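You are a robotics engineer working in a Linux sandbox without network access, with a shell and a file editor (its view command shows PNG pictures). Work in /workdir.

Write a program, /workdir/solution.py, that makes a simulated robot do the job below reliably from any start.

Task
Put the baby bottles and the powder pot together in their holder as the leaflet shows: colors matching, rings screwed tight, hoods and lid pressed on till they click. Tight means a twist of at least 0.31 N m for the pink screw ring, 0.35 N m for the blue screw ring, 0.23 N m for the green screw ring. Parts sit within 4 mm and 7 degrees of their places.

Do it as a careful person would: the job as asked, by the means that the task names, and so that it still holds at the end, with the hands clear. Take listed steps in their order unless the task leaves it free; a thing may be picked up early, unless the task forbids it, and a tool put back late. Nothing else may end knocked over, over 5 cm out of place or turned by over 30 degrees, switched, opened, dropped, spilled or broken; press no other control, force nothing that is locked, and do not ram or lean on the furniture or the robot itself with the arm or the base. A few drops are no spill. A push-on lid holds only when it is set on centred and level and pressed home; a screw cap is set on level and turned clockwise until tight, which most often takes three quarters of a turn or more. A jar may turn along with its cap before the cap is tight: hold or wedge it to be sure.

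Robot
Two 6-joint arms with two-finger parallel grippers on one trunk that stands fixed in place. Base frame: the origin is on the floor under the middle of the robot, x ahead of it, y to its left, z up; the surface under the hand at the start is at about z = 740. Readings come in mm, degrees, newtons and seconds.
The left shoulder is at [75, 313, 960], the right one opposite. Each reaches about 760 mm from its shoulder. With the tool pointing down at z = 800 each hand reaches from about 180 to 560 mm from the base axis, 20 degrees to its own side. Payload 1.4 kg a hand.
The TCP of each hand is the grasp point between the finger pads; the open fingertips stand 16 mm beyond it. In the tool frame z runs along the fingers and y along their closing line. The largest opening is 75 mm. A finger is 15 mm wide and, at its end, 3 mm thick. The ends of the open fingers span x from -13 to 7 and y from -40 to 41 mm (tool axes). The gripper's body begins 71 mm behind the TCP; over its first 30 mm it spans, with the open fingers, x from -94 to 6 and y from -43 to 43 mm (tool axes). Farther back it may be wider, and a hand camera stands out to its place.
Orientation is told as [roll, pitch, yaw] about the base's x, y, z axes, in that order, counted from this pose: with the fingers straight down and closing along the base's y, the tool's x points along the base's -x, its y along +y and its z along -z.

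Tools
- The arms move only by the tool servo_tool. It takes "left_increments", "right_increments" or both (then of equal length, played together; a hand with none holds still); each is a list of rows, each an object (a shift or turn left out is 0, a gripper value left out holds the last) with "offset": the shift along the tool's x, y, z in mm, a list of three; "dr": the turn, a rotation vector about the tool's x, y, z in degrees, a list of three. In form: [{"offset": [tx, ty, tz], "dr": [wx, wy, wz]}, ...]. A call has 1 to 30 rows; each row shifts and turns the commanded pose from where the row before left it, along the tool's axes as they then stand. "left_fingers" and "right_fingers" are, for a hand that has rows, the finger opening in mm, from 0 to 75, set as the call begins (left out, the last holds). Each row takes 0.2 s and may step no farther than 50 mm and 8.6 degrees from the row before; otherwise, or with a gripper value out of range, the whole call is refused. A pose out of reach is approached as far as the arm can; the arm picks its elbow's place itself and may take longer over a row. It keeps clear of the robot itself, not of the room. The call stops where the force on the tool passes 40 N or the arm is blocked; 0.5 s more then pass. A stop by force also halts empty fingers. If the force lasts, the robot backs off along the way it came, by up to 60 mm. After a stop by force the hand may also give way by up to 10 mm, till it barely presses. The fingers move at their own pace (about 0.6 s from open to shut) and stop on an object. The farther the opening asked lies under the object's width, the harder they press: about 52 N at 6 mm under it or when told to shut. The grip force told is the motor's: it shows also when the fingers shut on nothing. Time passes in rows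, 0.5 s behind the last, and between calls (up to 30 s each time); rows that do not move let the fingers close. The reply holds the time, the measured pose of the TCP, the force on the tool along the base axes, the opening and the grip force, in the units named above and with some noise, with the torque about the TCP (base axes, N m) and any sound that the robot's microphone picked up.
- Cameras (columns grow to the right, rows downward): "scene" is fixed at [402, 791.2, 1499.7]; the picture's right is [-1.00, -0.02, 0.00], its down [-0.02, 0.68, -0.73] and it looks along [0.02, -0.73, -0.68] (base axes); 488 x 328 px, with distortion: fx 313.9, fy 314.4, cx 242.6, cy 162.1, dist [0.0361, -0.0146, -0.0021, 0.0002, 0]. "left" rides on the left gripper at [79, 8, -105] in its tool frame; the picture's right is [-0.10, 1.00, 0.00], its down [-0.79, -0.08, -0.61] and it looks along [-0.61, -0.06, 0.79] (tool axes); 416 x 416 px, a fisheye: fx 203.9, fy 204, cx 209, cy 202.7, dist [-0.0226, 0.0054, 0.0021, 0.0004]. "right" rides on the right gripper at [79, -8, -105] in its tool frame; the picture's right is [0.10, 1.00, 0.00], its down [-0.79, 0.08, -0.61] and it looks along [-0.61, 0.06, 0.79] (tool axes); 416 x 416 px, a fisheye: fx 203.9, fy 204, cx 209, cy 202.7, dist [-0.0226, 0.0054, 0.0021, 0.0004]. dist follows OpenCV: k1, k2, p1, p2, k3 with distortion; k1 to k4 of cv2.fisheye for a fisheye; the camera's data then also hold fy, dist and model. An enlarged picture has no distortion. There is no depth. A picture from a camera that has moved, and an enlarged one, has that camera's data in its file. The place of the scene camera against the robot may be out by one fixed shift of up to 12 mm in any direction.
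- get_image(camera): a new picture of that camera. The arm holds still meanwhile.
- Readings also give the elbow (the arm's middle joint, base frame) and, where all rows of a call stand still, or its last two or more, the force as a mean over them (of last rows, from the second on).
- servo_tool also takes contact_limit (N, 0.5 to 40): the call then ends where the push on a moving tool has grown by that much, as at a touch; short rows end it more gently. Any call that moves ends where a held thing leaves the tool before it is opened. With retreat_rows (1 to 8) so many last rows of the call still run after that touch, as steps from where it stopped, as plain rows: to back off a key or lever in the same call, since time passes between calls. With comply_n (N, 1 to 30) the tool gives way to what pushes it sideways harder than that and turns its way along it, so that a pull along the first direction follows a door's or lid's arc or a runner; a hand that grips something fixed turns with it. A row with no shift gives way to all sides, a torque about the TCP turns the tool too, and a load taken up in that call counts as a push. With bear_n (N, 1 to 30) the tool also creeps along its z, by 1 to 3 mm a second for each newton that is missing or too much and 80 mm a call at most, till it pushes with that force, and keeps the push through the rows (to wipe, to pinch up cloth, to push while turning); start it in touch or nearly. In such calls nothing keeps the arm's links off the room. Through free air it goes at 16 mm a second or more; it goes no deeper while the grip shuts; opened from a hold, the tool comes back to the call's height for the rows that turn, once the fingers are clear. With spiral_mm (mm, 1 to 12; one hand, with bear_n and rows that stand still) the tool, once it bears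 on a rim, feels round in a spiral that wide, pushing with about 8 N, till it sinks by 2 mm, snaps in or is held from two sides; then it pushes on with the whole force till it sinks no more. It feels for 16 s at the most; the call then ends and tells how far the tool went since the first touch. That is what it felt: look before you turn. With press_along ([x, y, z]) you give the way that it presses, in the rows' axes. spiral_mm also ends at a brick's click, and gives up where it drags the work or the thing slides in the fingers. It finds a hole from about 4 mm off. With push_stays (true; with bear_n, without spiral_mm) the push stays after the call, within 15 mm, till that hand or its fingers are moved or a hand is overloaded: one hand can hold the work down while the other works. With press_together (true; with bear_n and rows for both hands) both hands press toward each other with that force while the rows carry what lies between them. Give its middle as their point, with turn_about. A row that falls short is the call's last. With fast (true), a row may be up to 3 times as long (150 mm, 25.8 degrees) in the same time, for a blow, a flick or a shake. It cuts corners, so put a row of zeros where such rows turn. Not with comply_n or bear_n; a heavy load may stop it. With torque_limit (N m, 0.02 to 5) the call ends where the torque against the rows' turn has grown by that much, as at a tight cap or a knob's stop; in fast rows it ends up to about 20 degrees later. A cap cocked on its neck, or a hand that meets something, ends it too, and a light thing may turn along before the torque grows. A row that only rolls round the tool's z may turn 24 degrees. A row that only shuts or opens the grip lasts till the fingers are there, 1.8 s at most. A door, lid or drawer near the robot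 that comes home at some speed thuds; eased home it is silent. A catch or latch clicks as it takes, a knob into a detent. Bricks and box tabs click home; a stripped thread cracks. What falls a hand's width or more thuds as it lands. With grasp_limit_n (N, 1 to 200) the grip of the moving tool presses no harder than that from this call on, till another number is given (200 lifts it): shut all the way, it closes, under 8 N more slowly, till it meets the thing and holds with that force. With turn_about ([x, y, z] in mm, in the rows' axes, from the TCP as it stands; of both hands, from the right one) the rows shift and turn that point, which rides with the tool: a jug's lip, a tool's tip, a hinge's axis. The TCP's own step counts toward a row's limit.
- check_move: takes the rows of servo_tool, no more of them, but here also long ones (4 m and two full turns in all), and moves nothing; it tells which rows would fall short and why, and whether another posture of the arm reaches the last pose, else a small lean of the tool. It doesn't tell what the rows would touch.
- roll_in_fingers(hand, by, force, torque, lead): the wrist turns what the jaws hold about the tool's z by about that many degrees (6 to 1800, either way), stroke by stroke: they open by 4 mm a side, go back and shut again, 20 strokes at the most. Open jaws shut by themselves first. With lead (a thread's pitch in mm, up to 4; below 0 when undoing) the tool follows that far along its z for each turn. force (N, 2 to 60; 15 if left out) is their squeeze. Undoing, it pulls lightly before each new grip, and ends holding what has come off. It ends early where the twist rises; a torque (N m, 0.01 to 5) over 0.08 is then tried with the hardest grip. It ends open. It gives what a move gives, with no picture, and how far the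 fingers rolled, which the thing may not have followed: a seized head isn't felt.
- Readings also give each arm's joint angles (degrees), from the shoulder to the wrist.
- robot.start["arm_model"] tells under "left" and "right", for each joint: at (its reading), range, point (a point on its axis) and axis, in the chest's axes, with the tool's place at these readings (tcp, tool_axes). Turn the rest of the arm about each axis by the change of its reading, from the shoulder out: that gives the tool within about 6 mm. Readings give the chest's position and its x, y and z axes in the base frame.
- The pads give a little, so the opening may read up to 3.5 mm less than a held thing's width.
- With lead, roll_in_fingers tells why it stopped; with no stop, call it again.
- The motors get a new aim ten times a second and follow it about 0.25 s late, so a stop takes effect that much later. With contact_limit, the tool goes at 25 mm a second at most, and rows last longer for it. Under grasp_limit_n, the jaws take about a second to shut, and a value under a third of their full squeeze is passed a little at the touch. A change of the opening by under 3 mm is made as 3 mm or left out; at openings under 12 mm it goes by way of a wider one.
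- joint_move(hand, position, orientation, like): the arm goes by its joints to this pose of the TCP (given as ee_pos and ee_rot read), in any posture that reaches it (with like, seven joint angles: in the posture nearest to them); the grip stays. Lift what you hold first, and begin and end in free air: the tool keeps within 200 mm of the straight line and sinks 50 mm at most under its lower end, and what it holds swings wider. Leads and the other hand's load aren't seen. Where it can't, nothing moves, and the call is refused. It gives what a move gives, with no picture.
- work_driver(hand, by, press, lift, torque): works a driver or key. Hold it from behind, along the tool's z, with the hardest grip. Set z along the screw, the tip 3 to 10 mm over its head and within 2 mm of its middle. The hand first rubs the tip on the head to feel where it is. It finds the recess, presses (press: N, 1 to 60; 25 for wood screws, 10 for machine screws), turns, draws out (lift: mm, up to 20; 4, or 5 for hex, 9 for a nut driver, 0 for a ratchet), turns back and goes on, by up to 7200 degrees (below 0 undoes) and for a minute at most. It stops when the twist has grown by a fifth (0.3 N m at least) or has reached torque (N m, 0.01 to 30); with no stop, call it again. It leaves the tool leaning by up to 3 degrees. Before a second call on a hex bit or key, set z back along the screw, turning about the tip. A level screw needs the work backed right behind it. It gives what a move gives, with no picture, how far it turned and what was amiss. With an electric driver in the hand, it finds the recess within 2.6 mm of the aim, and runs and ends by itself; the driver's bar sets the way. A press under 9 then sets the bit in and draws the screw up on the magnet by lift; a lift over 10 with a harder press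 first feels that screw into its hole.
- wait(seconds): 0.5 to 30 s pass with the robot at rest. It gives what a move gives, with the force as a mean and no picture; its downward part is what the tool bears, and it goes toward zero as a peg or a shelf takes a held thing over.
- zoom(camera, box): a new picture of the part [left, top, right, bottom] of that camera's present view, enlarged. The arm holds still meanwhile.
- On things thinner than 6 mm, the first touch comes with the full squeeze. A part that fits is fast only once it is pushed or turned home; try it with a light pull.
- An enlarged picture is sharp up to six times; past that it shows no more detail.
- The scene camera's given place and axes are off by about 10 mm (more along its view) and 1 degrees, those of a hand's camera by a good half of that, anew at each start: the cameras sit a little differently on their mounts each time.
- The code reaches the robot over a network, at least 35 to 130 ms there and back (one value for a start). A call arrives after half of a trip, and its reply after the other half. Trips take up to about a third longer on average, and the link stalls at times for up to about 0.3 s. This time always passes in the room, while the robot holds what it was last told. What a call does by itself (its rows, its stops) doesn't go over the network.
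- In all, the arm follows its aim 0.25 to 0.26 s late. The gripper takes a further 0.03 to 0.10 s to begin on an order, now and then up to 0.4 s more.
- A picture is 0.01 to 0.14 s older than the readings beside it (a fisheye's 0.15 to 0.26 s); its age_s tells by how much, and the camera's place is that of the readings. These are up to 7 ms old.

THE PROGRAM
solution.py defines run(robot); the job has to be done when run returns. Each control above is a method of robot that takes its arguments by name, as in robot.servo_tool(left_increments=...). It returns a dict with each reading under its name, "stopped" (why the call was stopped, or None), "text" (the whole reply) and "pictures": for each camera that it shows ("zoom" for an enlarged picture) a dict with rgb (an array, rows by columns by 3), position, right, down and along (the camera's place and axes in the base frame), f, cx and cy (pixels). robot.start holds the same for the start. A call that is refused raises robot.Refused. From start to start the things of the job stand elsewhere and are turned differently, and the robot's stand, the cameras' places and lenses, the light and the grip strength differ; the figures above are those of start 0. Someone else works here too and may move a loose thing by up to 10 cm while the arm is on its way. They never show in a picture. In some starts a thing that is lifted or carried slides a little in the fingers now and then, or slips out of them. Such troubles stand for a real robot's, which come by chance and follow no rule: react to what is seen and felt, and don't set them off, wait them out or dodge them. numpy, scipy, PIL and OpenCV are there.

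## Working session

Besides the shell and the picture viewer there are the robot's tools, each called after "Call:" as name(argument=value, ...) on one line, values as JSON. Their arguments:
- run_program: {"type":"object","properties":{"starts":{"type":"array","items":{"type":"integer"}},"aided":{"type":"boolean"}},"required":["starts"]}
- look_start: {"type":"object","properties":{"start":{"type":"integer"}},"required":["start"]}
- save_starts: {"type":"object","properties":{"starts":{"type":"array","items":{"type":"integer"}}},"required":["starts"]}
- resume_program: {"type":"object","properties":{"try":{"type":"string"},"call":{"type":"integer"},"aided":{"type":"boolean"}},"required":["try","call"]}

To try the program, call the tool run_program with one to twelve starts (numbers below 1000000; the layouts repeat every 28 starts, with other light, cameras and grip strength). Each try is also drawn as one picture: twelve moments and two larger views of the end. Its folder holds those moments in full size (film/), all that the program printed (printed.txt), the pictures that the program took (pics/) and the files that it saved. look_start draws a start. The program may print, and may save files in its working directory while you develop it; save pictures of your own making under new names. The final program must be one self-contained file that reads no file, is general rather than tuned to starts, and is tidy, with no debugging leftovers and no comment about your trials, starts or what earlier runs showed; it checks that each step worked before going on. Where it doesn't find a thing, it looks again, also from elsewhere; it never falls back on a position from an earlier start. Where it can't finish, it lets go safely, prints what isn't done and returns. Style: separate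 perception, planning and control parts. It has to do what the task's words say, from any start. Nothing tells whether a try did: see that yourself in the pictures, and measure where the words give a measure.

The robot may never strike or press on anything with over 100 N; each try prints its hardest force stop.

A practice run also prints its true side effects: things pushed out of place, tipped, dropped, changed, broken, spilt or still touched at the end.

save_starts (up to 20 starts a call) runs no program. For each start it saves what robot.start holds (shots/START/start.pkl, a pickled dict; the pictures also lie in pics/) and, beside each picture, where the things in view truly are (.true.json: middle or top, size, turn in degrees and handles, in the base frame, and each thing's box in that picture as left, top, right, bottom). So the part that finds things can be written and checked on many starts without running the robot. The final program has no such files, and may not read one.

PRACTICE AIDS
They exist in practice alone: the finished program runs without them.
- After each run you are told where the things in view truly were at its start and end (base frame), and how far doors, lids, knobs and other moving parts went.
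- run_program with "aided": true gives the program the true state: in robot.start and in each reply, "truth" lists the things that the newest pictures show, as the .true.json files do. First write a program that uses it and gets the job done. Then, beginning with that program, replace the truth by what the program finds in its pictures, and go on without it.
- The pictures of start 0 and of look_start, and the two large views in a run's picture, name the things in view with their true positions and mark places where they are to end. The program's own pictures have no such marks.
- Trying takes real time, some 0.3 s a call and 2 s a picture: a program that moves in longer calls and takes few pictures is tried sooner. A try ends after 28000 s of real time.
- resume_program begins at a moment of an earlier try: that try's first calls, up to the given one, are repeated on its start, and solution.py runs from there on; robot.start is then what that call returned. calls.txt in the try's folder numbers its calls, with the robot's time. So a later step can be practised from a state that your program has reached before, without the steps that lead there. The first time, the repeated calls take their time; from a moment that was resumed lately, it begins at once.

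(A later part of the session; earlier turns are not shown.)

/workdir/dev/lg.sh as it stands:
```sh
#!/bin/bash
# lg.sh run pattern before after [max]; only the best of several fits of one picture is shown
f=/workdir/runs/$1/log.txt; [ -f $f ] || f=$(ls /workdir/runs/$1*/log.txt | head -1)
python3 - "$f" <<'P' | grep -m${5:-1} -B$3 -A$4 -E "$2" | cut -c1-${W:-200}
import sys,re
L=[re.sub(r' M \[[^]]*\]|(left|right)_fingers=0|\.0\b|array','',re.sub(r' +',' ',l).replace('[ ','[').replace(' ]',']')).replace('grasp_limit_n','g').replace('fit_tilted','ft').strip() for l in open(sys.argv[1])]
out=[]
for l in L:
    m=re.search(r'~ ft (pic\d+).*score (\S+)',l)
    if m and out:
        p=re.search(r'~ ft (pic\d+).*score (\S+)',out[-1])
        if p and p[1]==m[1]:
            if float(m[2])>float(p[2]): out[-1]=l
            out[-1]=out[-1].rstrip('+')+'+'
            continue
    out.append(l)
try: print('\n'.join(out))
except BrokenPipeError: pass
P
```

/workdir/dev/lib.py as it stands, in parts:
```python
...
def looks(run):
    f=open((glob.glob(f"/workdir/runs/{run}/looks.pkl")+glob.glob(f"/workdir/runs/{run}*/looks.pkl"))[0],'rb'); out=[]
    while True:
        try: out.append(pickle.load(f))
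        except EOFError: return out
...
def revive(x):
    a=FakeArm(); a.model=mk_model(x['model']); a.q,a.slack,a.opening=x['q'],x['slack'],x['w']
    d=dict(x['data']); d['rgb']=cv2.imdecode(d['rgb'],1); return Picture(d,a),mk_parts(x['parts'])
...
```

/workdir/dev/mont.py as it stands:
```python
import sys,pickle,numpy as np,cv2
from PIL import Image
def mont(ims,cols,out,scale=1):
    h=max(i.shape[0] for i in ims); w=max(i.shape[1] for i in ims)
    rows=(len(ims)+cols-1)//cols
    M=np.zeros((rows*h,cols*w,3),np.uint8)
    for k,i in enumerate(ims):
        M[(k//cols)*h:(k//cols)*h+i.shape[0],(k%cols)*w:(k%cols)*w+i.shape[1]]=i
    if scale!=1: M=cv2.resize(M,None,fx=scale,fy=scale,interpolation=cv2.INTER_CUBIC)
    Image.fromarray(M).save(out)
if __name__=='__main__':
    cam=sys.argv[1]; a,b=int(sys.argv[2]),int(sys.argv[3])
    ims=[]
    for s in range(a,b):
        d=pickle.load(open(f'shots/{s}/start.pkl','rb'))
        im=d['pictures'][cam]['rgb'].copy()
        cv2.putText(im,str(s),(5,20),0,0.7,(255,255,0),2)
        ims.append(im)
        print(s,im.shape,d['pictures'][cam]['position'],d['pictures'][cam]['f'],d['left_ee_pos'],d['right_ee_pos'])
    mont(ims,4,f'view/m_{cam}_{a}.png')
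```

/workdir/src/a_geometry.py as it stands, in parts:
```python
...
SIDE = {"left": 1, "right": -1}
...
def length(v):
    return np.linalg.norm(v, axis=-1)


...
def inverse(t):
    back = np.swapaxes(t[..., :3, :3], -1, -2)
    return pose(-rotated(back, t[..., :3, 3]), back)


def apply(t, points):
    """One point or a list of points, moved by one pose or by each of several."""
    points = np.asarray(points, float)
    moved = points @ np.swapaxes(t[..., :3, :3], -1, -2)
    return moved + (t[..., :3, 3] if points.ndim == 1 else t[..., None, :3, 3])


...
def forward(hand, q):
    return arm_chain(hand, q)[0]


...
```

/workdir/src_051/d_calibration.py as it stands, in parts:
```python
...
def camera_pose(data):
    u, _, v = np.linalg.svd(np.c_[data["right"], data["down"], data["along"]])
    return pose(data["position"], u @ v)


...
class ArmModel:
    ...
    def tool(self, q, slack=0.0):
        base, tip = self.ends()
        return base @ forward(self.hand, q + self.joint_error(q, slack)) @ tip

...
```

```bash
cd /workdir; cat dev/hv.py; cat dev/lk.py; cat dev/lib.py | head -80
```

```text
from lib import *
# hv.py run n n ...: held part: prior (left) and fit (right)
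L=looks(sys.argv[1]); ims=[]
for a in sys.argv[2:]:
    x=[l for l in L if l['n']==int(a)][0]; pic,P=revive(x); part=P[x['held']]; O=[p for p in P if p is not part]
    found,score=fit_held(pic,part,O); k=400/pic.rgb.shape[1]
    print(a,'w',x['w'],'d',found.centre-part.centre,'tilt',angle_between(found.axis,Z),score)
    col=[draw(pic,[p],k=k,others=O)[:400,:400] for p in (part,found)]; cv2.putText(col[0],a,(4,14),0,0.5,(255,255,0)); ims.append(np.vstack(col))
Image.fromarray(np.hstack(ims)).save('/workdir/view/a.png')
import sys; sys.path.insert(0,'/workdir/dev')
from lib import *
# usage: lk.py run n n n ...   (raw pictures with the model's parts drawn in; suffix r = raw only)
L=looks(sys.argv[1]); ims=[]
for a in sys.argv[2:]:
    n=int(a.rstrip('r')); x=[l for l in L if l['n']==n][0]; pic,P=revive(x)
    k=480/pic.rgb.shape[1]
    im=draw(pic,[] if a.endswith('r') else [p for p in P if length(p.centre-pic.eye)<420],k=k,others=P)
    cv2.putText(im,a,(4,14),0,0.5,(255,255,0)); ims.append(im[:480,:480])
while len(ims)%3 and len(ims)>3: ims.append(0*ims[0])
rows=[np.hstack(ims[i:i+3]) for i in range(0,len(ims),3)]
Image.fromarray(np.vstack(rows)).save('/workdir/view/a.png')
import glob,pickle,sys,json,time,os
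for f in sorted(glob.glob('/workdir/src/[a-y]_*.py')): exec(compile(open(f).read(),f,'exec'))
np.set_printoptions(precision=2,suppress=True,linewidth=200)
from mont import mont
from PIL import Image
campose=camera_pose
def truth_parts(T):
    out=[]
    for t in T:
        n=t['name']; p=np.array(t['centre']); col=n.split()[0]; p0=np.array([p[0],p[1],t['foot_top_z'][0]])
        if 'holder' in n:
            for i,c in enumerate(WELL_ORDER): out.append(('well',c,pose(p0+direction(t['yaw'])*(i-1.5)*WELL_PITCH+PLATE*Z)))
        elif 'baby' in n: out.append(('bottle',col,pose(p0)))
        elif 'ring' in n: out.append(('ring',col,pose(p0)))
        elif 'hood' in n: out.append(('hood',col,pose(p0)))
        elif 'teat' in n: out.append(('teat','amber',pose(p0)))
        elif 'lid' in n: out.append(('lid','yellow',pose(p0)))
        elif 'pot' in n: out.append(('pot','cream',pose(p0)))
    return out
def draw(pic,parts,k=2,img=None,others=(),txt=None):
    im=cv2.resize(np.clip(pic.rgb,0,255).astype(np.uint8),None,fx=k,fy=k,interpolation=cv2.INTER_CUBIC) if img is None else img
    for i,part in enumerate(parts):
        if not pic.sees(part.centre,-40): continue
        e=outline(pic,part,[p for p in others if p is not part])
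        for p,c in zip(e.pixels,e.coloured):
            x,y=(p+.5)*k-.5; cv2.circle(im,(int(round(x*8)),int(round(y*8))),5,(255,0,0) if c else (0,255,255),-1,cv2.LINE_AA,3)
        if len(e.pixels) and txt: cv2.putText(im,txt[i],tuple((e.pixels.min(0)*k).astype(int)),0,0.4,(255,255,0))
    return im
def things(s):
    seen={}
    for c in ('scene','left','right'):
        for t in json.load(open(f'/workdir/shots/{s%28}/pics/000_{c}.true.json'))['things']:
            seen[(t['name'],tuple(t['centre']))]=t
    return list(seen.values())
class FakeArm: pass
def load_survey(s,run=None,cal=False):
    run=run or [r for r in ('011','023','024') if glob.glob(f'/workdir/runs/{r}_start{s}/log.pkl')][0]
    L=pickle.load(open(f'/workdir/runs/{run}_start{s}/log.pkl','rb')); pics=[]; arms={}
    for h in SIDE:
        l=[x for x in L if x['h']==h]; st=l[0]
        nominal=inverse(forward(h,st['q']))@camera_pose(st['pic'])
        old=pickle.load(open(f'/workdir/dev/stock{s}.pkl','rb'))[0][h]
        a=FakeArm(); a.model=ArmModel(h,old[1]); a.nominal=nominal
        if cal: a.model.errors=old[0].copy()
        arms[h]=a
        for x in l:
            if x['tag']=='survey' or x['tag']=='start':
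                a.q,a.slack,a.opening=x['q'],x['slack'],x['w']; pics.append(Picture(x['pic'],a))
    for a in arms.values(): a.model.tint=wood_tint([p for p in pics if p.model is a.model])
    return arms,pics
def truth_list(s):
    out=[(k,c,apply(p,SHAPES[k].centre)) for k,c,p in truth_parts(things(s))]
    for t in things(s):
        if 'vent' in t['name']: out.append(('vent','teal',np.array(t['centre'],float)))
    return out
def old_parts(s): return [Part(*p) for p in pickle.load(open(f'/workdir/dev/stock{s}.pkl','rb'))[1]]
def gauge(parts,s):
    """similarity-free offset field: returns function truth->model"""
    A=[];B=[]
    for p in parts:
        for k,c,x in truth_list(s):
            if (k,c)==(p.kind,p.colour) and k in('ring','hood','well','bottle','pot') and length(x-p.centre)<40: A.append(x[:2]);B.append(p.centre[:2])
    A,B=np.array(A),np.array(B); a,b=A.mean(0),B.mean(0); u,_,v=np.linalg.svd((B-b).T@(A-a)); R=np.eye(3); R[:2,:2]=u@v
    return pose(np.r_[b,0]-R@np.r_[a,0],R)
def looks(run):
    f=open((glob.glob(f"/workdir/runs/{run}/looks.pkl")+glob.glob(f"/workdir/runs/{run}*/looks.pkl"))[0],'rb'); out=[]
    while True:
        try: out.append(pickle.load(f))
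        except EOFError: return out
def mk_model(d):
    m=ArmModel.__new__(ArmModel); m.__dict__.update(d); return m
def mk_parts(L):
    P=[Part(*p[:3]) for p in L]
    for p,l in zip(P,L): p.well=None if l[3] is None else P[l[3]]
    return P
def revive(x):
    a=FakeArm(); a.model=mk_model(x['model']); a.q,a.slack,a.opening=x['q'],x['slack'],x['w']
    d=dict(x['data']); d['rgb']=cv2.imdecode(d['rgb'],1); return Picture(d,a),mk_parts(x['parts'])
def state(run,call):
    folder=glob.glob(f'/workdir/runs/{run}*')[0]; st=pickle.load(open(f'{folder}/state_{call}.pkl','rb'))
```

```bash
cd /workdir; W=175 dev/lg.sh 054_start40 '710.3 #397 seat' 12 75 2>/dev/null
```

```text
685.8 #383 lower_on -> [373.1 -100.6 784.2]
685.8 #383 is_down True
685.8 #383 lowered [-2.4 -2.1 2.4]
689.8 #385 inspect L teal vent@[377.2 -95.1 862.5]/0 [373.1 -100.6 776.2]
689.8 #386 ~ ft pic119 teal vent@[372.1 -98. 863.3]/3 d[-1. 2.6 -0.4] score 0.96 [vent tube [356, -104, 825] yaw -43 tilt 0 z[775, 875]]
689.8 #386 === step, cpu 175
689.8 #386 take R Carry(right amber teat@[480.4 -179.9 748.]/0 lean 15 -> seat [375. 65. 873.] lean 15 cost 1.7)
699.8 #392 ~ judge pic121 Sight 0.91 amber teat@[475.4 -179.1 746.5]/0 d[-0. 0.3 -1.5] [rubber teat [463, -184, 758] yaw 177 tilt 0 z[740, 776]]
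705.7 #395 centre [2. 1.7 1.5] -> [0.4 0.7 1.4] 1
705.7 #395 DESC [-0.4 -0.7 -1.4] q3 90 droop [-0. 0. -0.1 0.3 0.2 -0.] calls 3 grace 0
708.7 #396 . r 6 g=4  T[472.7 -180.6 759.8] yaw 19 lean 15 F [-0.12, 0, 0.16] w 22.5
710.3 #397 take -> True
710.3 #397 seat R green well@[374.7 64.9 768.]/0
710.3 #397 sight_seat R green well@[374.7 64.9 768.]/0
713.2 #399 ~ review pic122 moved ['pink well [-15. 3. 0.]', 'blue well [-15. 3. 0.]', 'green well [-15. 3. 0.]', 'yellow well [-15. 3. 0.]', 'yellow lid [-15. 11. 0.]', 'pink 
713.2 #399 look_at_held R
713.2 #400 ~ ft pic123 amber teat@[421. 37.7 910.5]/11 d[-0.2 1. -8.4] score 0.62 [rubber teat [420, 25, 927] yaw 176 tilt 1 z[909, 945]]
713.2 #400 look_at_held -> None inside [6. 0.8 29.] axis [-43. 1. -90.]
713.2 #401 ~ fit_parts pic124 ['bottle', 'vent'] Fit q0.76 s0.82 d[-1.8 -1.1 1.3]
713.2 #401 ~ overlap vent 0.88
713.2 #401 sight_seat -> T[351.9 62.9 895.] yaw 24 lean 25
713.2 #401 lower_on R green well@[359.6 67.9 768.]/0 T[351.9 62.9 895.] yaw 24 lean 25 0.00
718.2 #404 ~ ft pic125 amber teat@[367.2 70. 892.4]/2 d[5.1 2.5 -1.4] score 0.66 [rubber teat [342, 61, 913] yaw -179 tilt 11 z[891, 935]]+
718.2 #404 ~ fit_parts pic125 ['bottle', 'vent'] Fit q0.06 s0.69 d[-0.4 -0.4 0.1]
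718.2 #404 GATE pic125 teat prior [357.79, 66.82, 866.26] d [0. 0. 0.]
725.2 #408 centre [-3.1 0.7 -25.8] -> [-1.5 0.4 -25.6] 4
727.4 #409 look_at_held R
727.4 #410 ~ ft pic126 amber teat@[367.6 73.1 870.2]/24 d[3.7 2.9 -12.6] score 0.63 [rubber teat [344, 65, 893] yaw -179 tilt 11 z[871, 916]]+
727.4 #410 look_at_held -> None inside [2.4 -0. 20.9] axis [-27. 1. -96.]
727.4 #410 lower_on -> [357.8 66.8 866.3]
727.4 #410 is_down False
727.4 #410 lowered [3.7 2.3 7.8]
729.1 #411 sight_seat R green well@[359.6 67.9 768.]/0
731 #413 look_at_held R
731 #414 ~ ft pic128 amber teat@[404.7 40.5 916.1]/1 d[0.3 0.2 -0.1] score 0.59 [rubber teat [395, 31, 926] yaw -179 tilt 1 z[908, 944]]+
731 #414 look_at_held -> None inside [2.1 0.1 21.1] axis [-27. 1. -96.]
731 #415 ~ fit_parts pic129 ['bottle', 'vent'] Fit q0.81 s0.79 d[-0.6 0.2 -0.5]
731 #415 ~ overlap vent 0.82
731 #415 sight_seat -> T[361.6 64.1 885.4] yaw 24 lean 16
731 #415 lower_on R green well@[365.4 65.8 768.]/0 T[361.6 64.1 885.4] yaw 24 lean 16 0.00
735.2 #418 ~ ft pic130 amber teat@[365.4 66.7 880.3]/12 d[-0.6 0.8 -9.4] score 0.66 [rubber teat [349, 61, 902] yaw -178 tilt 1 z[883, 921]]+
735.2 #418 ~ fit_parts pic130 ['bottle', 'vent'] Fit q0.86 s0.54 d[8.1 -4.3 -2.3]
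735.2 #418 GATE pic130 teat prior [364.87, 65.97, 864.5] d [0. 0. 0.]
739.1 #420 centre [-1.5 -0.1 -16.5] -> [0. 0.5 -15.2] 2
741.3 #421 look_at_held R
741.3 #422 ~ ft pic131 amber teat@[364.5 66.5 871.9]/12 d[-1.9 0.1 -8.9] score 0.65 [rubber teat [348, 61, 892] yaw -177 tilt 4 z[873, 912]]
741.3 #422 look_at_held -> None inside [7.6 0.7 29.2] axis [-48. 1. -88.]
741.3 #422 lower_on -> [364.9 66. 864.5]
741.3 #422 is_down False
741.3 #422 lowered [-2. -0.1 -0.4]
742.7 #423 sight_seat R green well@[365.4 65.8 768.]/0
744.7 #425 ~ review pic132 moved ['pink hood [8. -5. 0.]'] gone []
744.7 #425 look_at_held R
744.7 #426 ~ ft pic133 amber teat@[408.2 90.6 916.5]/2 d[-1.1 -0.8 0.5] score 0.68 [rubber teat [391, 82, 937] yaw -172 tilt 17 z[913, 960]]
744.7 #426 look_at_held -> None inside [8.7 0.4 28.] axis [-50. 3. -86.]
744.7 #427 ~ fit_parts pic134 ['bottle', 'vent'] Fit q0.82 s0.79 d[0.3 1. -3.]
744.7 #427 ~ overlap vent 0.84
744.7 #427 sight_seat -> T[366.2 58.6 890.5] yaw 28 lean 30
744.7 #427 lower_on R green well@[371.1 62. 768.]/0 T[366.2 58.6 890.5] yaw 28 lean 30 2.00
748.6 #430 ~ ft pic135 amber teat@[370.3 59.5 883.4]/3 d[-1.3 -1. 0.7] score 0.67 [rubber teat [356, 55, 902] yaw -173 tilt 18 z[878, 926]]
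748.6 #430 ~ fit_parts pic135 ['bottle', 'vent'] Fit q0.89 s0.48 d[-2.1 -2.9 1.9]
748.6 #430 GATE pic135 teat prior [371.4, 62.97, 861.96] d [-2.1 -2.9 1.9]
753.7 #433 centre [-2.4 -0.2 -11.6] -> [-0.4 -0.5 -11.1] 3
755.1 #434 look_at_held R
755.1 #435 ~ ft pic136 amber teat@[365.5 58.7 874.9]/9 d[-3. -1.5 1.1] score 0.61 [rubber teat [355, 56, 892] yaw -173 tilt 18 z[868, 916]]
755.1 #435 look_at_held -> None inside [13.1 0.5 23.3] axis [-62. 3. -78.]
755.1 #435 lower_on -> [369.3 60. 863.8]
755.1 #435 is_down True
755.1 #435 lowered [-4.9 -1.9 3.1]
758 #437 . r 5 T[366.8 57.2 945.1] yaw 28 lean 30 F [-0.3, 0.1, -2.6] w 44.1 thud, thud, thud, thud
758 #437 inspect R amber teat@[371.1 62. 873.]/0 [369.3 60. 863.8]
758 #438 ~ ft pic137 amber teat@[364.2 63.1 878.2]/21 d[-5.1 6. 1.] score 0.02 [vent tube [358, 57, 825] yaw 150 tilt 0 z[775, 875]]+
758 #438 MISHAP it does not sit right
758 #438 MISHAP it does not sit right
758 #438 let_go
758 #438 === step, cpu 182
758 #438 look_round
801.2 #471 ~ review pic143 moved [] gone ['amber teat']
801.2 #471 ~ review pic145 moved [] gone ['amber teat']
801.2 #471 ~ review pic154 moved [] gone ['amber teat']
801.2 #471 ~ review pic156 moved [] gone ['amber teat']
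801.2 #471 take R Carry(right amber teat@[338.2 -534.2 748.]/0 lean 5 -> seat [373. -98. 873.] lean 5 cost 0.8)
818.4 #475 ~ judge pic159 Sight 0.85 amber teat@[335.9 -534.2 747.4]/0 d[-2.3 -0. -0.6] [rubber teat [320, -540, 758] yaw 15 tilt 0 z[740, 776]]
824.4 #478 centre [-0.1 -1.8 -0.3] -> [1. -1.1 -0.1] 1
824.4 #478 DESC [-1. 1.1 0.1] q3 100 droop [0. 0.1 -0.3 0.1 -0. 0.3] calls 3 grace 0
827.9 #479 . r 6 g=4  T[335.6 -533.8 761.2] yaw -40 lean 5 F [-0.31, 0.21, 0.15] w 20.1
829.5 #480 take -> True
829.5 #480 seat R pink well@[372.7 -98.3 768.]/0
```

```bash
cd /workdir; cat src/a_geometry.py | sed -n 60,216p; cat src/g_closeup.py; cat dev/gate2.py
```

```text
def angle_between(a, b):
    return np.degrees(np.arccos(np.clip(np.sum(unit(a) * unit(b), -1), -1, 1)))


def flat(v):
    return np.asarray(v, float) * [1.0, 1.0, 0.0]


def ramp(x, low, high):
    return np.clip((x - low) / (high - low), 0.0, 1.0)


def about(axis, angle):
    """Rotations about the coordinate axis 0, 1 or 2; the angle may be an array."""
    a = np.radians(np.asarray(angle, float))
    i, j = (axis + 1) % 3, (axis + 2) % 3
    m = np.zeros(a.shape + (3, 3))
    m[..., axis, axis] = 1.0
    m[..., i, i] = m[..., j, j] = np.cos(a)
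    m[..., j, i] = np.sin(a)
    m[..., i, j] = -np.sin(a)
    return m


def turn(vector):
    shape = np.shape(vector)
    return Rotation.from_rotvec(np.reshape(vector, (-1, 3)), degrees=True).as_matrix().reshape(shape + (3,))


def turn_vector(matrix):
    return Rotation.from_matrix(matrix).as_rotvec(degrees=True)


def align(a, b):
    """The smallest rotation that takes direction a to direction b."""
    return turn(unit(np.cross(a, b) + [1e-10, 0, 0]) * angle_between(a, b)[..., None])


def pose(position=(0.0, 0.0, 0.0), rotation=np.eye(3)):
    position, rotation = np.asarray(position, float), np.asarray(rotation, float)
    t = np.zeros(np.broadcast_shapes(position.shape[:-1], rotation.shape[:-2]) + (4, 4))
    t[..., :3, :3], t[..., :3, 3], t[..., 3, 3] = rotation, position, 1.0
    return t


def rotated(rotation, v):
    return np.einsum("...ij,...j->...i", rotation, v)


def inverse(t):
    back = np.swapaxes(t[..., :3, :3], -1, -2)
    return pose(-rotated(back, t[..., :3, 3]), back)


def apply(t, points):
    """One point or a list of points, moved by one pose or by each of several."""
    points = np.asarray(points, float)
    moved = points @ np.swapaxes(t[..., :3, :3], -1, -2)
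    return moved + (t[..., :3, 3] if points.ndim == 1 else t[..., None, :3, 3])


def shifted(t, offset):
    return pose(t[..., :3, 3] + offset, t[..., :3, :3])


def turned(t, rotation, centre):
    return pose(centre + rotated(rotation, t[..., :3, 3] - centre), rotation @ t[..., :3, :3])


def blend(a, b, share):
    """Poses on the straight way from a to b."""
    share = np.asarray(share, float)[..., None]
    swing = turn_vector(a[:3, :3].T @ b[:3, :3])
    return pose(a[:3, 3] + share * (b[:3, 3] - a[:3, 3]), a[:3, :3] @ turn(share * swing))


def tool_rotation(yaw, lean):
    """Fingers closing level; a positive lean swings them away from the camera's side."""
    return about(2, yaw) @ about(1, -np.asarray(lean, float)) @ DOWN


def arm_base(hand):
    return np.array([60.0, 300.0 * SIDE[hand], 960.0])


def arm_chain(hand, q):
    """Tool pose, joint origins and joint axes for one or many sets of joint angles."""
    s, q = SIDE[hand], np.asarray(q, float)
    r1 = about(2, -s * q[..., 0])
    r2 = r1 @ about(1, q[..., 1])
    r3 = r2 @ about(1, q[..., 2] - 90)
    r4 = r3 @ about(1, q[..., 3] - 90)
    r5 = r4 @ about(0, s * (q[..., 4] - 90))
    tool = r5 @ about(2, s * q[..., 5]) @ DOWN
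    shoulder = arm_base(hand) + 20.0 * r1[..., 0]
    elbow = shoulder + UPPER_ARM * r2[..., 2]
    knuckle = elbow + r3 @ FOREARM
    wrist = knuckle - WRIST_LINK * r4[..., 2]
    origins = np.stack([arm_base(hand) + 0 * wrist, shoulder, elbow, knuckle, wrist, wrist], -2)
    pitch = r1[..., 1]
    axes = np.stack([-s * r1[..., 2], pitch, pitch, pitch, s * r4[..., 0], s * r5[..., 2]], -2)
    return pose(wrist + tool @ WRIST_TO_TCP, tool), origins, axes


def forward(hand, q):
    return arm_chain(hand, q)[0]


def inverse_kinematics(hand, t):
    """Joint angles for one or many tool poses; NaN where the arm is too short."""
    s, r = SIDE[hand], t[..., :3, :3]
    wrist = t[..., :3, 3] - r @ WRIST_TO_TCP - arm_base(hand)
    azimuth = heading(wrist)
    local = about(2, -azimuth) @ r
    pitch = np.degrees(np.arctan2(local[..., 0, 2], local[..., 2, 2])) % 360
    swing = np.degrees(np.arcsin(np.clip(local[..., 1, 2], -1, 1)))
    roll = heading((about(0, -swing) @ about(1, 180 - pitch) @ local @ DOWN)[..., 0])
    out = length(wrist[..., :2]) - 20.0 - WRIST_LINK * np.sin(np.radians(pitch))
    up = wrist[..., 2] - WRIST_LINK * np.cos(np.radians(pitch))
    fore = length(FOREARM)
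    cosine = (out ** 2 + up ** 2 - UPPER_ARM ** 2 - fore ** 2) / (2 * UPPER_ARM * fore)
    bend = np.arccos(np.where(np.abs(cosine) <= 1, cosine, np.nan))
    q2 = np.degrees(np.arctan2(out, up) - np.arctan2(fore * np.sin(bend), UPPER_ARM + fore * cosine))
    q3 = np.degrees(bend + np.arctan2(FOREARM[2], FOREARM[0]))
    return np.stack([-s * azimuth, q2, q3, pitch - q2 - q3, 90 + s * swing, s * roll], -1)


def joint_room(q):
    """Degrees left to the nearest joint limit; negative where the pose is out of reach."""
    return np.nan_to_num(np.minimum(q - JOINT_MIN, JOINT_MAX - q).min(-1), nan=-99.0)


def jacobian(hand, q, point=None):
    """Shift of a point on the tool and turn of the tool, per degree of each joint."""
    tool, origins, axes = arm_chain(hand, q)
    point = tool[:3, 3] if point is None else point
    return np.vstack([np.radians(1.0) * np.cross(axes, point - origins).T, axes.T])


def joint_torques(hand, q, point, force, torque=0.0):
    """What the joints bear, in N m, when the tool exerts a force at a point in its own axes, and a torque."""
    tool, origins, axes = arm_chain(hand, q)
    return np.sum((np.cross(apply(tool, point)[..., None, :] - origins, 1e-3 * force) + torque) * axes, -1)


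def gravity_load(hand, q):
    """Rough torque in N m that the arm's own weight puts on each joint."""
    tool, origins, axes = arm_chain(hand, q)
    o = np.moveaxis(origins, -2, 0)
    masses = [((o[1] + o[2]) / 2, 1.4), ((o[2] + o[3]) / 2, 1.0), (o[3], 0.45), (o[4], 0.4),
              (apply(tool, [-44.0, 0.0, -100.0]), 0.8)]
    load = np.zeros(np.shape(q))
    for link, (centre, mass) in enumerate(masses, 2):
        moment = np.cross(centre[..., None, :] - origins, -9.81e-3 * mass * Z)
        load[..., :link] += np.sum(moment * axes, -1)[..., :link]
    return load


# =============================================================================
# Perception: close looks and things that have moved
# =============================================================================

def framing(lens, camera, parts, margin, floor):
    """The square of a camera's view that holds what of the parts lies over a height, with a margin in mm."""
    points = np.vstack([part.skin for part in parts])
    points = apply(inverse(camera), points[points[:, 2] > floor])
    pixels = lens.project(points)
    low, high = pixels.min(0), pixels.max(0)
    half = np.clip(max(high - low) / 2 + margin * lens.focal[0] / length(points.mean(0)), 35, 130)
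    middle = np.clip((low + high) / 2, half, lens.size - half)
    return np.round(np.r_[middle - half, middle + half]).astype(int).tolist()


def grounded(part):
    """The part's pose, put on the table if it is seen in it or barely over it."""
    gap = part.skin[:, 2].min() - TABLE
    return shifted(part.pose, -gap * Z) if gap < 4 else part.pose


def shift_all(parts, motion):
    for part in parts:
        part.pose = pose(apply(motion, part.foot), turn(turn_vector(motion[:3, :3] @ part.pose[:3, :3])))


def level_part(motion, point):
    """What a motion does within the table's plane, at a point."""
    return shifted(turned(pose(), about(2, heading(motion[:3, 0])), point), flat(apply(motion, point) - point))


def fit_tilted(picture, part, others, search, spread, tilt, axes=np.eye(3), pivot=None):
    """The part as it is fitted with the given freedom, and the score of that."""
    for _ in range(3 if part.kind == "vent" else 1):   # seen end on, a vent shows its tilt only faintly
        fit = fit_parts(picture, [part], search, spread, tilt, others, axes, pivot)
        part = part.at(fit.motion @ part.pose)
    return part, float(np.sqrt(fit.quality * overlap(picture, part, others)))


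def fit_held(picture, part, others):
    """The part as it truly sits between the fingers, where it may have slid, swung and been squashed."""
    axes, pivot = picture.tool[:3, :3], apply(picture.tool, 8.0 * Z)
    across = axes[:, 1] @ part.pose[:3, :3]
    give = np.clip(1 - (picture.opening + 0.8) / part.shape.soft, 0, 0.3) if part.shape.soft else 0.0
    squash = pose(rotation=np.eye(3) - give * np.outer(across, across))

    def fitted(angle, search, spread, swing):
        guess = part.at(turned(part.pose, turn(angle * axes[:, 1]), pivot) @ squash)
        found, score = fit_tilted(picture, guess, others, search, spread, swing, axes, pivot)
        return part.at(found.pose @ np.linalg.inv(squash)), score

    vent = part.kind == "vent"
    best = fitted(0, 6.0, (3, 1, 2), 12.0 if vent else (0.7, 3, 0.7))
    for angle in (0, -12, 12, -26, 26):
        if best[1] < 0.6:
            found, score = fitted(angle, 16.0, (10, 1, 10), 12.0 if vent else (2, 6, 2))
            best = max(best, (found, score - 0.15), key=lambda option: option[1])
    return best


def fit_seated(picture, part, others):
    """The part as it sits on its stack, maybe askew, and the score of that."""
    best = fit_tilted(picture, part, others, 9.0, (6, 6, 4), (3, 3, 0))
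    for angle in range(0, 360, 60):
        if best[1] < 0.55:
            guess = part.at(shifted(turned(part.pose, turn(22 * direction(angle)), part.foot), 6 * Z))
            found, score = fit_tilted(picture, guess, others, 14.0, (10, 10, 5), (9, 9, 0))
            best = max(best, (found, score - 0.08), key=lambda option: option[1])
    return best


def rim_search(picture, wells):
    """The motion that best lays the wells' rims on their colours, within a hand's width of where they were."""
    cell, middle, azimuth = 4.0, np.mean([well.foot for well in wells], 0), heading(wells[0].pose[:3, 0])
    line = cell * np.arange(-70, 71)
    pixels = picture.pixels(middle + np.reshape(box(line, line, [wells[0].shape.height]), (len(line), -1, 3)))
    rim = (np.abs(np.hypot(*np.indices((19, 19)) - 9) * cell - 30) < 2.6).astype(np.float32)
    moves = np.array(box(line[42:-42], line[42:-42], np.arange(-60.0, 61.0, 3.0)))
    scores = 0.0
    for well, offset in zip(wells, WELL_OFFSETS):
        match = cv2.filter2D(sample(picture.paint(well), pixels) * picture.lens.covers(pixels), -1, rim)
        at = np.round((moves + offset * direction(azimuth + moves[:, 2]))[:, :2] / cell).astype(int) + 70
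        scores = scores + match[at[:, 0], at[:, 1]]
    move = moves[scores.argmax()]
    return shifted(turned(pose(), about(2, move[2]), middle), flat(move))


def follow_holder(picture, fixed, others):
    """Moves the wells and what is in them to where the picture shows them; tells if they may be lost."""
    wells = [part for part in fixed if part.kind == "well"]
    middle = np.mean([well.foot for well in wells], 0)

    def fitted(motion):
        moved = [part.at(motion @ part.pose) for part in fixed]
        fit = fit_parts(picture, [p for p in moved if p.kind == "well"], 9.0, (15, 15, 2), (0, 0, 4),
                        others + [p for p in moved if p.kind != "well"])
        return fit.quality, level_part(fit.motion @ motion, middle)

    shown = sum(outline(picture, well, others + [p for p in fixed if p is not well]).share
                for well in wells if length(well.foot - picture.eye) < 430 and picture.sees(well.centre, -20))
    if shown < 1.2:
        return False
    quality, motion = fitted(pose())
    if quality < 0.45:
        second = fitted(rim_search(picture, wells))
        quality, motion = second if second[0] > quality + 0.12 else (quality, motion)
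    if quality > 0.4:
        shift_all(fixed, motion)
    return quality < 0.25


def follow_part(picture, part, others):
    """Moves a loose part to where the picture shows it; tells if it is gone from its place to nowhere in view."""
    if (length(part.centre - picture.eye) > 430 or not picture.sees(part.centre, 15)
            or outline(picture, part, others).share < 0.7):
        return False
    best = judge(picture, part, 8.0, others, 2.0)
    if best.score < 0.45:
        near = [s for s in detect(picture, [(part.kind, part.colour)], others, True)
                if length(s.part.centre - part.centre) < 150 and s.score > max(0.55, best.score + 0.2)]
        best = max([best] + near, key=lambda sighting: sighting.score)
    if best.score > 0.55 and length(flat(best.part.centre - part.centre)) > 5:
        part.pose = grounded(best.part)
    return best.score < 0.15


def review(picture, parts, carried):
    """Brings the parts' places up to date with a wide picture, and tells which ones it misses."""
    fixed = [part for part in parts if not part.loose and part not in carried]
    gone = fixed if fixed and follow_holder(picture, fixed, [p for p in parts if p not in fixed]) else []
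    return gone + [part for part in parts if part.loose and part not in carried
                   and follow_part(picture, part, [p for p in parts if p is not part])]
from lib import *
import re
NAME={'bottle':'baby','feeder':'baby','pot':'powder pot','vent':'vent','teat':'teat','ring':'screw ring','hood':'hood','lid':'pot lid'}
def cases(pat):
  for run in sorted(glob.glob('/workdir/runs/'+pat)):
    name=run.split('/')[-1]; log=open(run+'/log.txt').read()
    G={int(m[1]):(np.array(eval(m[2])),m[3],m[4]) for m in re.finditer(r'GATE pic(\d+) \w+ prior (\[.*?\]).*?is_down (\w+).*?lowered \[(.*?)\]',log,re.S)}
    for x in looks(name):
        if x['n'] in G and x['truth']: yield name,x,*G[x['n']]
def truth_rel(x,held,well):
    T=x['truth']; near=lambda key,at:min([t for t in T if key in t['name'] and (key!='powder pot' or 'lid' not in t['name'])],key=lambda t:length(np.array(t['centre'])-at),default=None)
    h=near(NAME[held.kind],held.centre)
    if h is None: return None
    hc=np.array(h['centre'],float)
    if held.kind in('bottle','feeder','pot'):
        b=near('holder',well.foot)
        if b is None: return None
        bc=np.array(b['centre'],float)+direction(b['yaw'])*WELL_OFFSETS[WELL_ORDER.index(well.colour)]
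    else:
        b=near('powder pot' if held.kind=='lid' else 'baby',well.foot+60*Z)
        if b is None: return None
        bc=np.array(b['centre'],float)
    r=hc-bc; r[2]=h['foot_top_z'][0]-748
    return r,h['tilt']
def default(pic,held,shown,others):
    f,score=fit_held(pic,held,others+shown)
    if score>0.5: held=f
    fit=fit_parts(pic,shown,6.0,(4,4,2.0),0.0,others+[held])
    return held,score,fit
def evaluate(pat,method=default,kinds=None,verbose=True):
  res=[]
  for name,x,seat,down,low in cases(pat):
    pic,P=revive(x); held=P[x['held']]; pl=Planner({},None,P)
    if kinds and held.kind not in kinds: continue
    well=min(pl.wells,key=lambda w:length(flat(w.foot-seat))); stack=[p for p in pl.stack(well) if p is not held]
    off=seat-held.seated(well).foot-HANDLING[held.kind].early*Z
    shown=[p.at(shifted(p.pose,off)) for p in stack[1:] or stack]
    tr=truth_rel(x,held,well)
    if tr is None: continue
    found,score,fit=method(pic,held,shown,pl.others(*stack[1:] or stack,held))
    ax=unit(flat(pic.tool[:3,0])); R=np.array([ax,np.cross(Z,ax),Z]); out=[]
    for foot in (apply(fit.motion,well.foot+off),well.foot+off):
        m=apply(found.pose,SHAPES['bottle'].middle if held.kind=='feeder' else found.shape.middle)-foot; m[2]=found.foot[2]-foot[2]; out.append(R@(m-tr[0]))
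    res.append((held.kind,fit.quality,*out))
    if verbose: print(name[4:],x['n'],held.kind,'s%.2f q%.2f sh%.2f'%(score,fit.quality,fit.share),'gate',out[0].round(1),'open',out[1].round(1),'tilt',tr[1],'lean %d'%np.degrees(np.arcsin(-pic.tool[2,0])),down[0],flush=True)
  for k in SEATS:
    r=[v for v in res if v[0]==k]
    if r:
        g,o=np.array([v[2] for v in r]),np.array([v[3] for v in r])
        print('%-6s n%2d q%.2f gate mean %s sd %s | open mean %s sd %s'%(k,len(r),np.mean([v[1] for v in r]),g.mean(0).round(1),g.std(0).round(1),o.mean(0).round(1),o.std(0).round(1)))
if __name__=='__main__': evaluate(sys.argv[1],kinds=sys.argv[2:])
```

```bash
cd /workdir/dev; cat > b40.py <<'E'
from lib import *
L=looks(sys.argv[1]); 
for n in range(int(sys.argv[2]),int(sys.argv[3])):
    x=[l for l in L if l['n']==n][0]; pic,P=revive(x)
    s=''
    if x['held'] is not None and x['truth']:
        h=P[x['held']]; t=min([t for t in x['truth'] if h.kind in t['name']] or [None],key=lambda t:0 if t is None else length(np.array(t['centre'])-h.centre))
        if t: s='true %s z%s tilt %s; in tool %s'%(t['centre'],t['foot_top_z'],t['tilt'],apply(inverse(pic.tool),np.array(t['centre'],float)).round(1))
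    print(n,x['hand'],'q',x['q'].round(0),'sl',x['slack'].round(0),'tool',pic.tool[:3,3].round(0),s)
print({k:v for k,v in x['model'].items() if k!='mount'})
E
OMP_NUM_THREADS=1 python3 b40.py 054_start40 121 138; cat ../src/d_calibration.py
```

```text
121 right q [15. 42. 85. 44. 90. -4.] sl [ 1.  1. -1. -1. -1.  1.] tool [ 478. -181.  811.] 
122 right q [42. 53. 38. 81. 96. 22.] sl [ 1.  1. -1.  1.  1.  1.] tool [418.  36. 932.] true [420.0, 25.0, 927.0] z[909.0, 945.0] tilt 1; in tool [  3.4 -10.6   4.4]
123 right q [42. 53. 38. 81. 96. 22.] sl [ 1.  1. -1.  1.  1.  1.] tool [418.  36. 932.] true [420.0, 25.0, 927.0] z[909.0, 945.0] tilt 1; in tool [  3.4 -10.6   4.4]
124 right q [42. 53. 38. 81. 96. 22.] sl [ 1.  1. -1.  1.  1.  1.] tool [418.  36. 932.] true [420.0, 25.0, 927.0] z[909.0, 945.0] tilt 1; in tool [  3.4 -10.6   4.4]
125 right q [ 52.  33.  78.  51. 102.  25.] sl [ 1.  1.  1. -1. -1.  1.] tool [354.  62. 913.] true [342.0, 61.0, 913.0] z[891.0, 935.0] tilt 11; in tool [10.2  3.5 -4.3]
126 right q [ 51.  34.  81.  47. 101.  25.] sl [ 1.  1.  1. -1. -1.  1.] tool [355.  66. 894.] true [344.0, 65.0, 893.0] z[871.0, 916.0] tilt 11; in tool [ 9.9  4.  -3.7]
127 right q [44. 47. 49. 75. 96. 19.] sl [-1.  1. -1.  1. -1. -1.] tool [401.  39. 929.] true [395.0, 31.0, 926.0] z[908.0, 944.0] tilt 1; in tool [ 9.5 -4.4  0.4]
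128 right q [44. 47. 49. 75. 96. 19.] sl [-1.  1. -1.  1. -1. -1.] tool [401.  39. 929.] true [395.0, 31.0, 926.0] z[908.0, 944.0] tilt 1; in tool [ 9.5 -4.4  0.4]
129 right q [44. 47. 49. 75. 96. 19.] sl [-1.  1. -1.  1. -1. -1.] tool [401.  39. 929.] true [395.0, 31.0, 926.0] z[908.0, 944.0] tilt 1; in tool [ 9.5 -4.4  0.4]
130 right q [49. 44. 61. 66. 97. 24.] sl [ 1. -1.  1. -1.  1.  1.] tool [363.  64. 903.] true [349.0, 61.0, 902.0] z[883.0, 921.0] tilt 1; in tool [13.3  3.  -3.2]
131 right q [49. 43. 63. 63. 96. 24.] sl [ 1.  1.  1. -1. -0.  1.] tool [363.  64. 894.] true [348.0, 61.0, 892.0] z[873.0, 912.0] tilt 4; in tool [14.6  3.2 -1.9]
132 right q [48. 42. 58. 58. 99. 17.] sl [-1.  1. -1.  1. -1. -1.] tool [403.  87. 937.] true [391.0, 82.0, 936.0] z[913.0, 960.0] tilt 17; in tool [12.1  2.  -5.1]
133 right q [48. 42. 58. 58. 99. 17.] sl [-1.  1. -1.  1. -1. -1.] tool [403.  87. 937.] true [391.0, 82.0, 937.0] z[913.0, 960.0] tilt 17; in tool [11.7  2.  -6. ]
134 right q [48. 42. 58. 58. 99. 17.] sl [-1.  1. -1.  1. -1. -1.] tool [403.  87. 937.] true [391.0, 82.0, 937.0] z[913.0, 960.0] tilt 17; in tool [11.7  2.  -6. ]
135 right q [ 50.  30.  86.  41. 100.  19.] sl [ 1.  1.  1. -1.  1.  1.] tool [367.  56. 903.] true [356.0, 55.0, 902.0] z[878.0, 926.0] tilt 18; in tool [ 9.2  4.  -3.7]
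136 right q [49. 31. 87. 39. 99. 19.] sl [-1.  1.  1. -1. -1.  1.] tool [365.  57. 894.] true [355.0, 56.0, 892.0] z[868.0, 916.0] tilt 18; in tool [ 8.8  4.  -3. ]
137 right q [50. 28. 79. 49. 99. 19.] sl [ 1. -1. -1.  1. -1.  0.] tool [367.  57. 945.] 
{'hand': 'right', 'errors': array([ 0.39,  0.06,  1.07, -8.28, -1.23, -0.11, -0.  ,  0.06,  0.27,  0.72,  0.06,  0.  , -6.88, -0.49, 11.52, -0.07, -0.42,  0.  , -0.85,  0.7 , -1.19, -0.09, -0.51, -0.05]), 'tint': array([ 0.15, -0.25], dtype=float32)}


# =============================================================================
# Perception: where the hands and their cameras truly are
# =============================================================================

def camera_pose(data):
    u, _, v = np.linalg.svd(np.c_[data["right"], data["down"], data["along"]])
    return pose(data["position"], u @ v)


def wood_tint(pictures):
    """The colour of the table ahead of the robot, in log-chroma. It stands in for a grey card."""
    ahead = np.array(box(np.arange(380, 620, 6.0), np.arange(-220, 220, 6.0), [TABLE]))
    pixels = [(picture, picture.pixels(ahead)) for picture in pictures]
    rgb = np.vstack([sample(picture.rgb, at[:, None])[picture.lens.covers(at), 0] for picture, at in pixels])
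    chroma = log_chroma(rgb)
    warm = (np.abs(chroma[:, 0] - 0.25) < 0.2) & (np.abs(chroma[:, 1] + 0.4) < 0.28) & (rgb.mean(1) > 60)
    return np.median(chroma[warm], 0) if warm.sum() > 500 else WOOD_TINT


def fit_mount(nominal, shots):
    """The camera's pose on the tool, from pictures of the empty fingers given as (data, opening)."""
    points, tangents = (np.vstack(v) for v in zip(*(along(edge, 1.5) for edge in FINGER_EDGES)))
    tangents = np.vstack([tangents, tangents * [-1, 1, -1]])
    views = [(Lens(data), cv2.GaussianBlur(data["rgb"].max(-1).astype(np.float32), (0, 0), 0.6),
              finger_points(points, opening)) for data, opening in shots]

    def mount(x):
        return pose(nominal[:3, 3] + x[:3], turn(x[3:]) @ nominal[:3, :3])

    def seen(x, lens, edge):
        pixels = lens.project(apply(inverse(mount(x)), edge))
        ahead = lens.project(apply(inverse(mount(x)), edge + 0.1 * tangents))
        return pixels, unit(ahead - pixels)[:, ::-1] * [1, -1]

    def contrast(x):
        lens, light, edge = views[0]
        pixels, normals = seen(x, lens, edge)
        inside, outside = (sample(light, (pixels + k * normals)[:, None]) + 10 for k in (-3, 3))
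        return np.mean(np.log(outside / inside))

    shifts = box(np.arange(-14, 15, 2.0), np.arange(-14, 15, 2.0), np.arange(-15, 16, 5.0))
    x = max((np.r_[nominal[:3, :3] @ shift, 0, 0, 0] for shift in shifts), key=contrast)
    for reach in (8, 6, 4, 3, 3):
        found = []
        for lens, light, edge in views:
            pixels, normals = seen(x, lens, edge)
            offsets = np.arange(-reach - 1, reach + 1.01, 0.25)
            line = sample(light, pixels[:, None] + offsets[:, None] * normals[:, None])
            rise = line[:, 8:] - line[:, :-8]
            best, rows = rise.argmax(1), np.arange(len(edge))
            weight = ramp(rise[rows, best], 12, 35) * (line[rows, np.maximum(best - 2, 0)] < 85) * lens.covers(pixels)
            found.append((pixels + offsets[best + 4][:, None] * normals, normals, weight / 0.7))

        def misfit(v):
            misses = [np.sum((seen(v, lens, edge)[0] - at) * normals, 1) * weight
                      for (lens, _, edge), (at, normals, weight) in zip(views, found)]
            return np.concatenate(misses + [v / [5, 5, 5, 0.4, 0.4, 0.4]])

        x = least_squares(misfit, x, loss="soft_l1").x
    return mount(x)


class ArmModel:
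    """Turns joint readings into the tool's true pose and back; it also knows its camera's mount and tint.

    The errors are, in turn: joint offsets, joint sag per N m, the base's shift and lean, the tool's shift and lean.
    """
    USUAL = np.array([0, 0, 0, 0, 0, 0, 0, 0.03, 0, 0.3, 0, 0, 0, 0, 0, 0, 0, 0, 0, 0, 0, 0, 0, 0], float)
    SPREAD = np.array([0.7, 0.8, 1.2, 2.2, 2.2, 2.2, 0.01, 0.04, 0.15, 0.4, 0.5, 0.01,
                       10, 8, 5, 0.2, 0.4, 0.01, 1, 1, 2, 0.3, 0.3, 0.3])
    PLAY = np.array([0.16, 0.045, 0.025, 0.05, 0.06, 0.06])

    def __init__(self, hand, mount):
        self.hand, self.mount = hand, mount
        self.errors, self.tint = self.USUAL.copy(), WOOD_TINT

    def joint_error(self, q, slack):
        return self.errors[:6] + self.errors[6:12] * gravity_load(self.hand, q) - self.PLAY * slack

    def ends(self):
        base = turned(pose(), turn(self.errors[15:18]), arm_base(self.hand))
        return shifted(base, self.errors[12:15]), pose(self.errors[18:21], turn(self.errors[21:24]))

    def tool(self, q, slack=0.0):
        base, tip = self.ends()
        return base @ forward(self.hand, q + self.joint_error(q, slack)) @ tip

    def joints(self, tool, slack=0.0):
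        base, tip = self.ends()
        q = inverse_kinematics(self.hand, inverse(base) @ tool @ inverse(tip))
        return q - self.joint_error(q - self.errors[:6], slack)

    def nearest(self, tool, most=8):
        """Joint angles for tool poses; at the end of its reach the tool leans outward by a few degrees at most."""
        q, tcp = self.joints(tool), tool[..., :3, 3]
        sideways = np.cross(unit(flat(tcp - arm_base(self.hand))), Z)
        for lean in range(1, int(most) + 1):
            short = (joint_room(q) < 1) | ~(q[..., 2] > 21)
            if not short.any():
                break
            leaning = self.joints(turned(tool, turn(lean * sideways), tcp))
            q = np.where((short & (joint_room(leaning) > joint_room(q)))[..., None], leaning, q)
        return q
```

```bash
cd /workdir/dev; cat > b41.py <<'E'
from lib import *
for run in sys.argv[1:]:
    L=looks(run); nom={}; out=[]
    for x in L:
        h=x['hand']; C=camera_pose(x['data'])
        if 'fisheye' not in str(x['data'].get('model')): continue
        rel=inverse(forward(h,x['q']))@C
        nom.setdefault(h,rel)
        d=C[:3,3]-(forward(h,x['q'])@nom[h])[:3,3]
        out.append(length(d))
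        if length(d)>2.0: print(run,x['n'],h,d.round(1),x['q'].round(),x['data'].get('age_s'))
    print(run,'median',np.median(out).round(2),len(out), {h:np.round([x for x in L if x['hand']==h][-1]['model']['errors'][[0,1,2,3,4,5,7,8,9,12,13,14]],1).tolist() for h in SIDE})
E
OMP_NUM_THREADS=1 python3 b41.py 054_start40 054_start39 054_start33 054_start35 052_start3 052_start4; sed -n 1,120p ../src/c_vision.py
```

```text
054_start40 median 0.48 174 {'left': [0.0, -0.2, -0.4, -1.0, 1.3, 0.9, 0.1, -0.0, 0.3, 6.9, 0.5, -4.0], 'right': [0.4, 0.1, 1.1, -8.3, -1.2, -0.1, 0.1, 0.3, 0.7, -6.9, -0.5, 11.5]}
054_start39 219 right [-0.9 -1.2 -2.3] [ 44.  38.  65.  69.  77. 109.] 0.208
054_start39 median 0.53 183 {'left': [-0.1, -0.4, -0.5, -1.4, 0.0, -2.6, 0.0, -0.1, 0.3, -12.5, -1.3, -3.3], 'right': [-0.7, 0.2, -0.3, 4.2, -2.5, -5.3, 0.0, -0.1, 0.3, 12.5, 1.3, -4.6]}
054_start33 median 0.53 117 {'left': [-0.1, 0.5, -0.1, 1.8, 0.4, 0.9, 0.0, 0.0, 0.3, 7.1, 2.3, 0.2], 'right': [0.2, -0.2, 0.7, -2.2, -0.3, 3.3, 0.1, -0.1, 0.3, -7.1, -2.3, 1.0]}
054_start35 median 0.69 111 {'left': [0.6, -0.3, -0.4, -1.7, 0.6, 1.1, 0.1, -0.1, 0.1, -4.5, 0.3, -6.0], 'right': [0.3, 0.1, -0.2, 1.1, 1.7, 1.3, 0.0, -0.0, 0.3, 4.5, -0.3, -1.7]}
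052_start3 223 right [ 1.8 -0.9 -0.6] [  57.   26.   83.   73.   85. -112.] 0.195
052_start3 median 0.58 108 {'left': [-0.4, 1.4, -1.8, 8.1, -1.6, -0.3, -0.0, -0.5, 0.0, 7.2, 3.4, -18.1], 'right': [-0.1, 0.4, -0.0, -0.4, -0.9, -1.3, 0.0, 0.1, 0.1, -7.2, -3.4, -1.5]}
052_start4 43 left [-0.7  1.2 -1.7] [ 33.  71.  28.  33. 106.  17.] 0.206
052_start4 median 0.56 117 {'left': [-0.2, 0.6, -0.6, 7.0, 0.6, -1.2, 0.0, -0.5, 0.0, 8.2, 0.5, -10.7], 'right': [0.2, 0.4, -0.2, -0.3, 0.0, -1.4, 0.0, 0.0, 0.1, -8.2, -0.5, 0.0]}


# =============================================================================
# Perception: pictures, colours and the fitting of shapes
# =============================================================================

# Hue and its tolerance, and the saturations at which a colour begins and ends. They are measured in
# log-chroma about grey, after the table's wood has been brought to its usual tint.
WOOD_TINT = np.array([0.19, -0.30])
COLOURS = {"pink": (14, 30, 0.24, 9), "blue": (143, 22, 0.25, 9), "teal": (191, 20, 0.28, 9),
           "green": (232, 22, 0.28, 9), "yellow": (283, 14, 0.62, 9), "amber": (298, 11, 0.53, 0.95)}


def log_chroma(rgb):
    logs = np.log(rgb + 4.0)
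    return np.stack([logs[..., 0] - logs[..., 1], logs[..., 2] - logs[..., 1]], -1)


def sample(image, pixels):
    pixels = np.asarray(pixels, np.float32)
    rows = pixels.reshape(len(pixels), -1, 2)
    values = cv2.remap(image, rows[..., 0], rows[..., 1], cv2.INTER_LINEAR, borderMode=cv2.BORDER_REPLICATE)
    return values.reshape(pixels.shape[:-1] + image.shape[2:])


def occluded(eye, points, bodies):
    """Which points lie behind one of the bodies, given with their poses."""
    covered, rays = np.zeros(len(points), bool), unit(points - eye)
    for body, place in bodies:
        local = inverse(place)
        own_eye = apply(local, eye)
        near = ~covered & (length(np.cross(rays @ place[:3, :3], body.middle - own_eye)) < body.span)
        if near.any():
            covered[near] = body.hit(own_eye, apply(local, points[near]) - own_eye)[0] < 0.997
    return covered


class Lens:
    def __init__(self, data):
        self.focal = np.array([data["f"], data.get("fy", data["f"])], float)
        self.middle = np.array([data["cx"], data["cy"]], float)
        self.fisheye = data.get("model") == "fisheye"
        self.dist = np.array(data["dist"][:4], float) if self.fisheye else np.zeros(4)
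        self.size = np.array(data["rgb"].shape[1::-1], float)

    def bent(self, angle):
        return angle * (1 + np.polyval(self.dist[::-1], angle ** 2) * angle ** 2)

    def project(self, v):
        if self.fisheye:
            plane = unit(v[..., :2]) * self.bent(np.arctan2(length(v[..., :2]), v[..., 2]))[..., None]
        else:
            plane = v[..., :2] / np.maximum(v[..., 2:], 1e-3)
        return plane * self.focal + self.middle

    def rays(self, pixels):
        plane = (np.asarray(pixels, float) - self.middle) / self.focal
        if not self.fisheye:
            return unit(np.concatenate([plane, np.ones_like(plane[..., :1])], -1))
        angle = seen = np.minimum(length(plane), 1.6)[..., None]
        for _ in range(4):
            angle = angle + seen - self.bent(angle)
        return np.concatenate([unit(plane) * np.sin(angle), np.cos(angle)], -1)

    def covers(self, pixels, margin=3.0):
        inside = np.all((pixels >= margin) & (pixels <= self.size - 1 - margin), -1)
        return inside & (length(pixels - self.middle) < 222 - margin) if self.fisheye else inside


class Picture:
    """A hand camera's picture with its lens, its colour maps and the arm's state when it was taken."""

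    def __init__(self, data, arm):
        self.lens, self.model, self.q, self.slack = Lens(data), arm.model, arm.q, arm.slack
        self.rgb = cv2.GaussianBlur(data["rgb"].astype(np.float32), (0, 0), 0.7)
        self.opening, self.gripper = arm.opening, gripper_blocks(arm.opening)
        self.maps, self.shows_faint = {}, False
        self.locate()

    def locate(self):
        self.tool = self.model.tool(self.q, self.slack)
        self.camera = self.tool @ self.model.mount
        self.eye = self.camera[:3, 3]

    def pixel_size(self, point):
        return length(point - self.eye) / self.lens.focal[0]

    def pixels(self, points):
        return self.lens.project(apply(inverse(self.camera), points))

    def rays(self, pixels):
        return self.lens.rays(pixels) @ self.camera[:3, :3].T

    def on_level(self, pixels, z):
        rays = self.rays(pixels)
        return self.eye + rays * ((z - self.eye[2]) / np.minimum(rays[..., 2:], -1e-3))

    def paint(self, part):
        return self.colour(part.colour, part.shape.vivid)

    def painted(self, shape):
        return shape.painted | shape.faint if self.shows_faint else shape.painted

    def colour(self, name, vivid=1.0):
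        """How much each pixel looks like the colour, from 0 to 1."""
        if (name, vivid) not in self.maps:
            chroma = log_chroma(self.rgb) - self.model.tint + WOOD_TINT
            strength, light = length(chroma), self.rgb.max(-1)
            if name == "wood":
                match = ramp(length(chroma - WOOD_TINT), 0.15, 0.08)
            elif name == "cream":
                match = ramp(length(chroma - 0.45 * WOOD_TINT), 0.16, 0.08) * ramp(light, 55, 75)
            elif name == "grey":
                match = ramp(strength, 0.4, 0.25)
            else:
                hue, spread, low, high = COLOURS[name]
                match = ramp(np.abs(wrap(heading(chroma) - hue)), 1.4 * spread, 0.7 * spread)
                match *= ramp(strength / vivid - low, -0.09, 0.09) * ramp(strength - high, 0.09, -0.09)
                match *= ramp(light, 25, 45)
            self.maps[name, vivid] = match.astype(np.float32)
```

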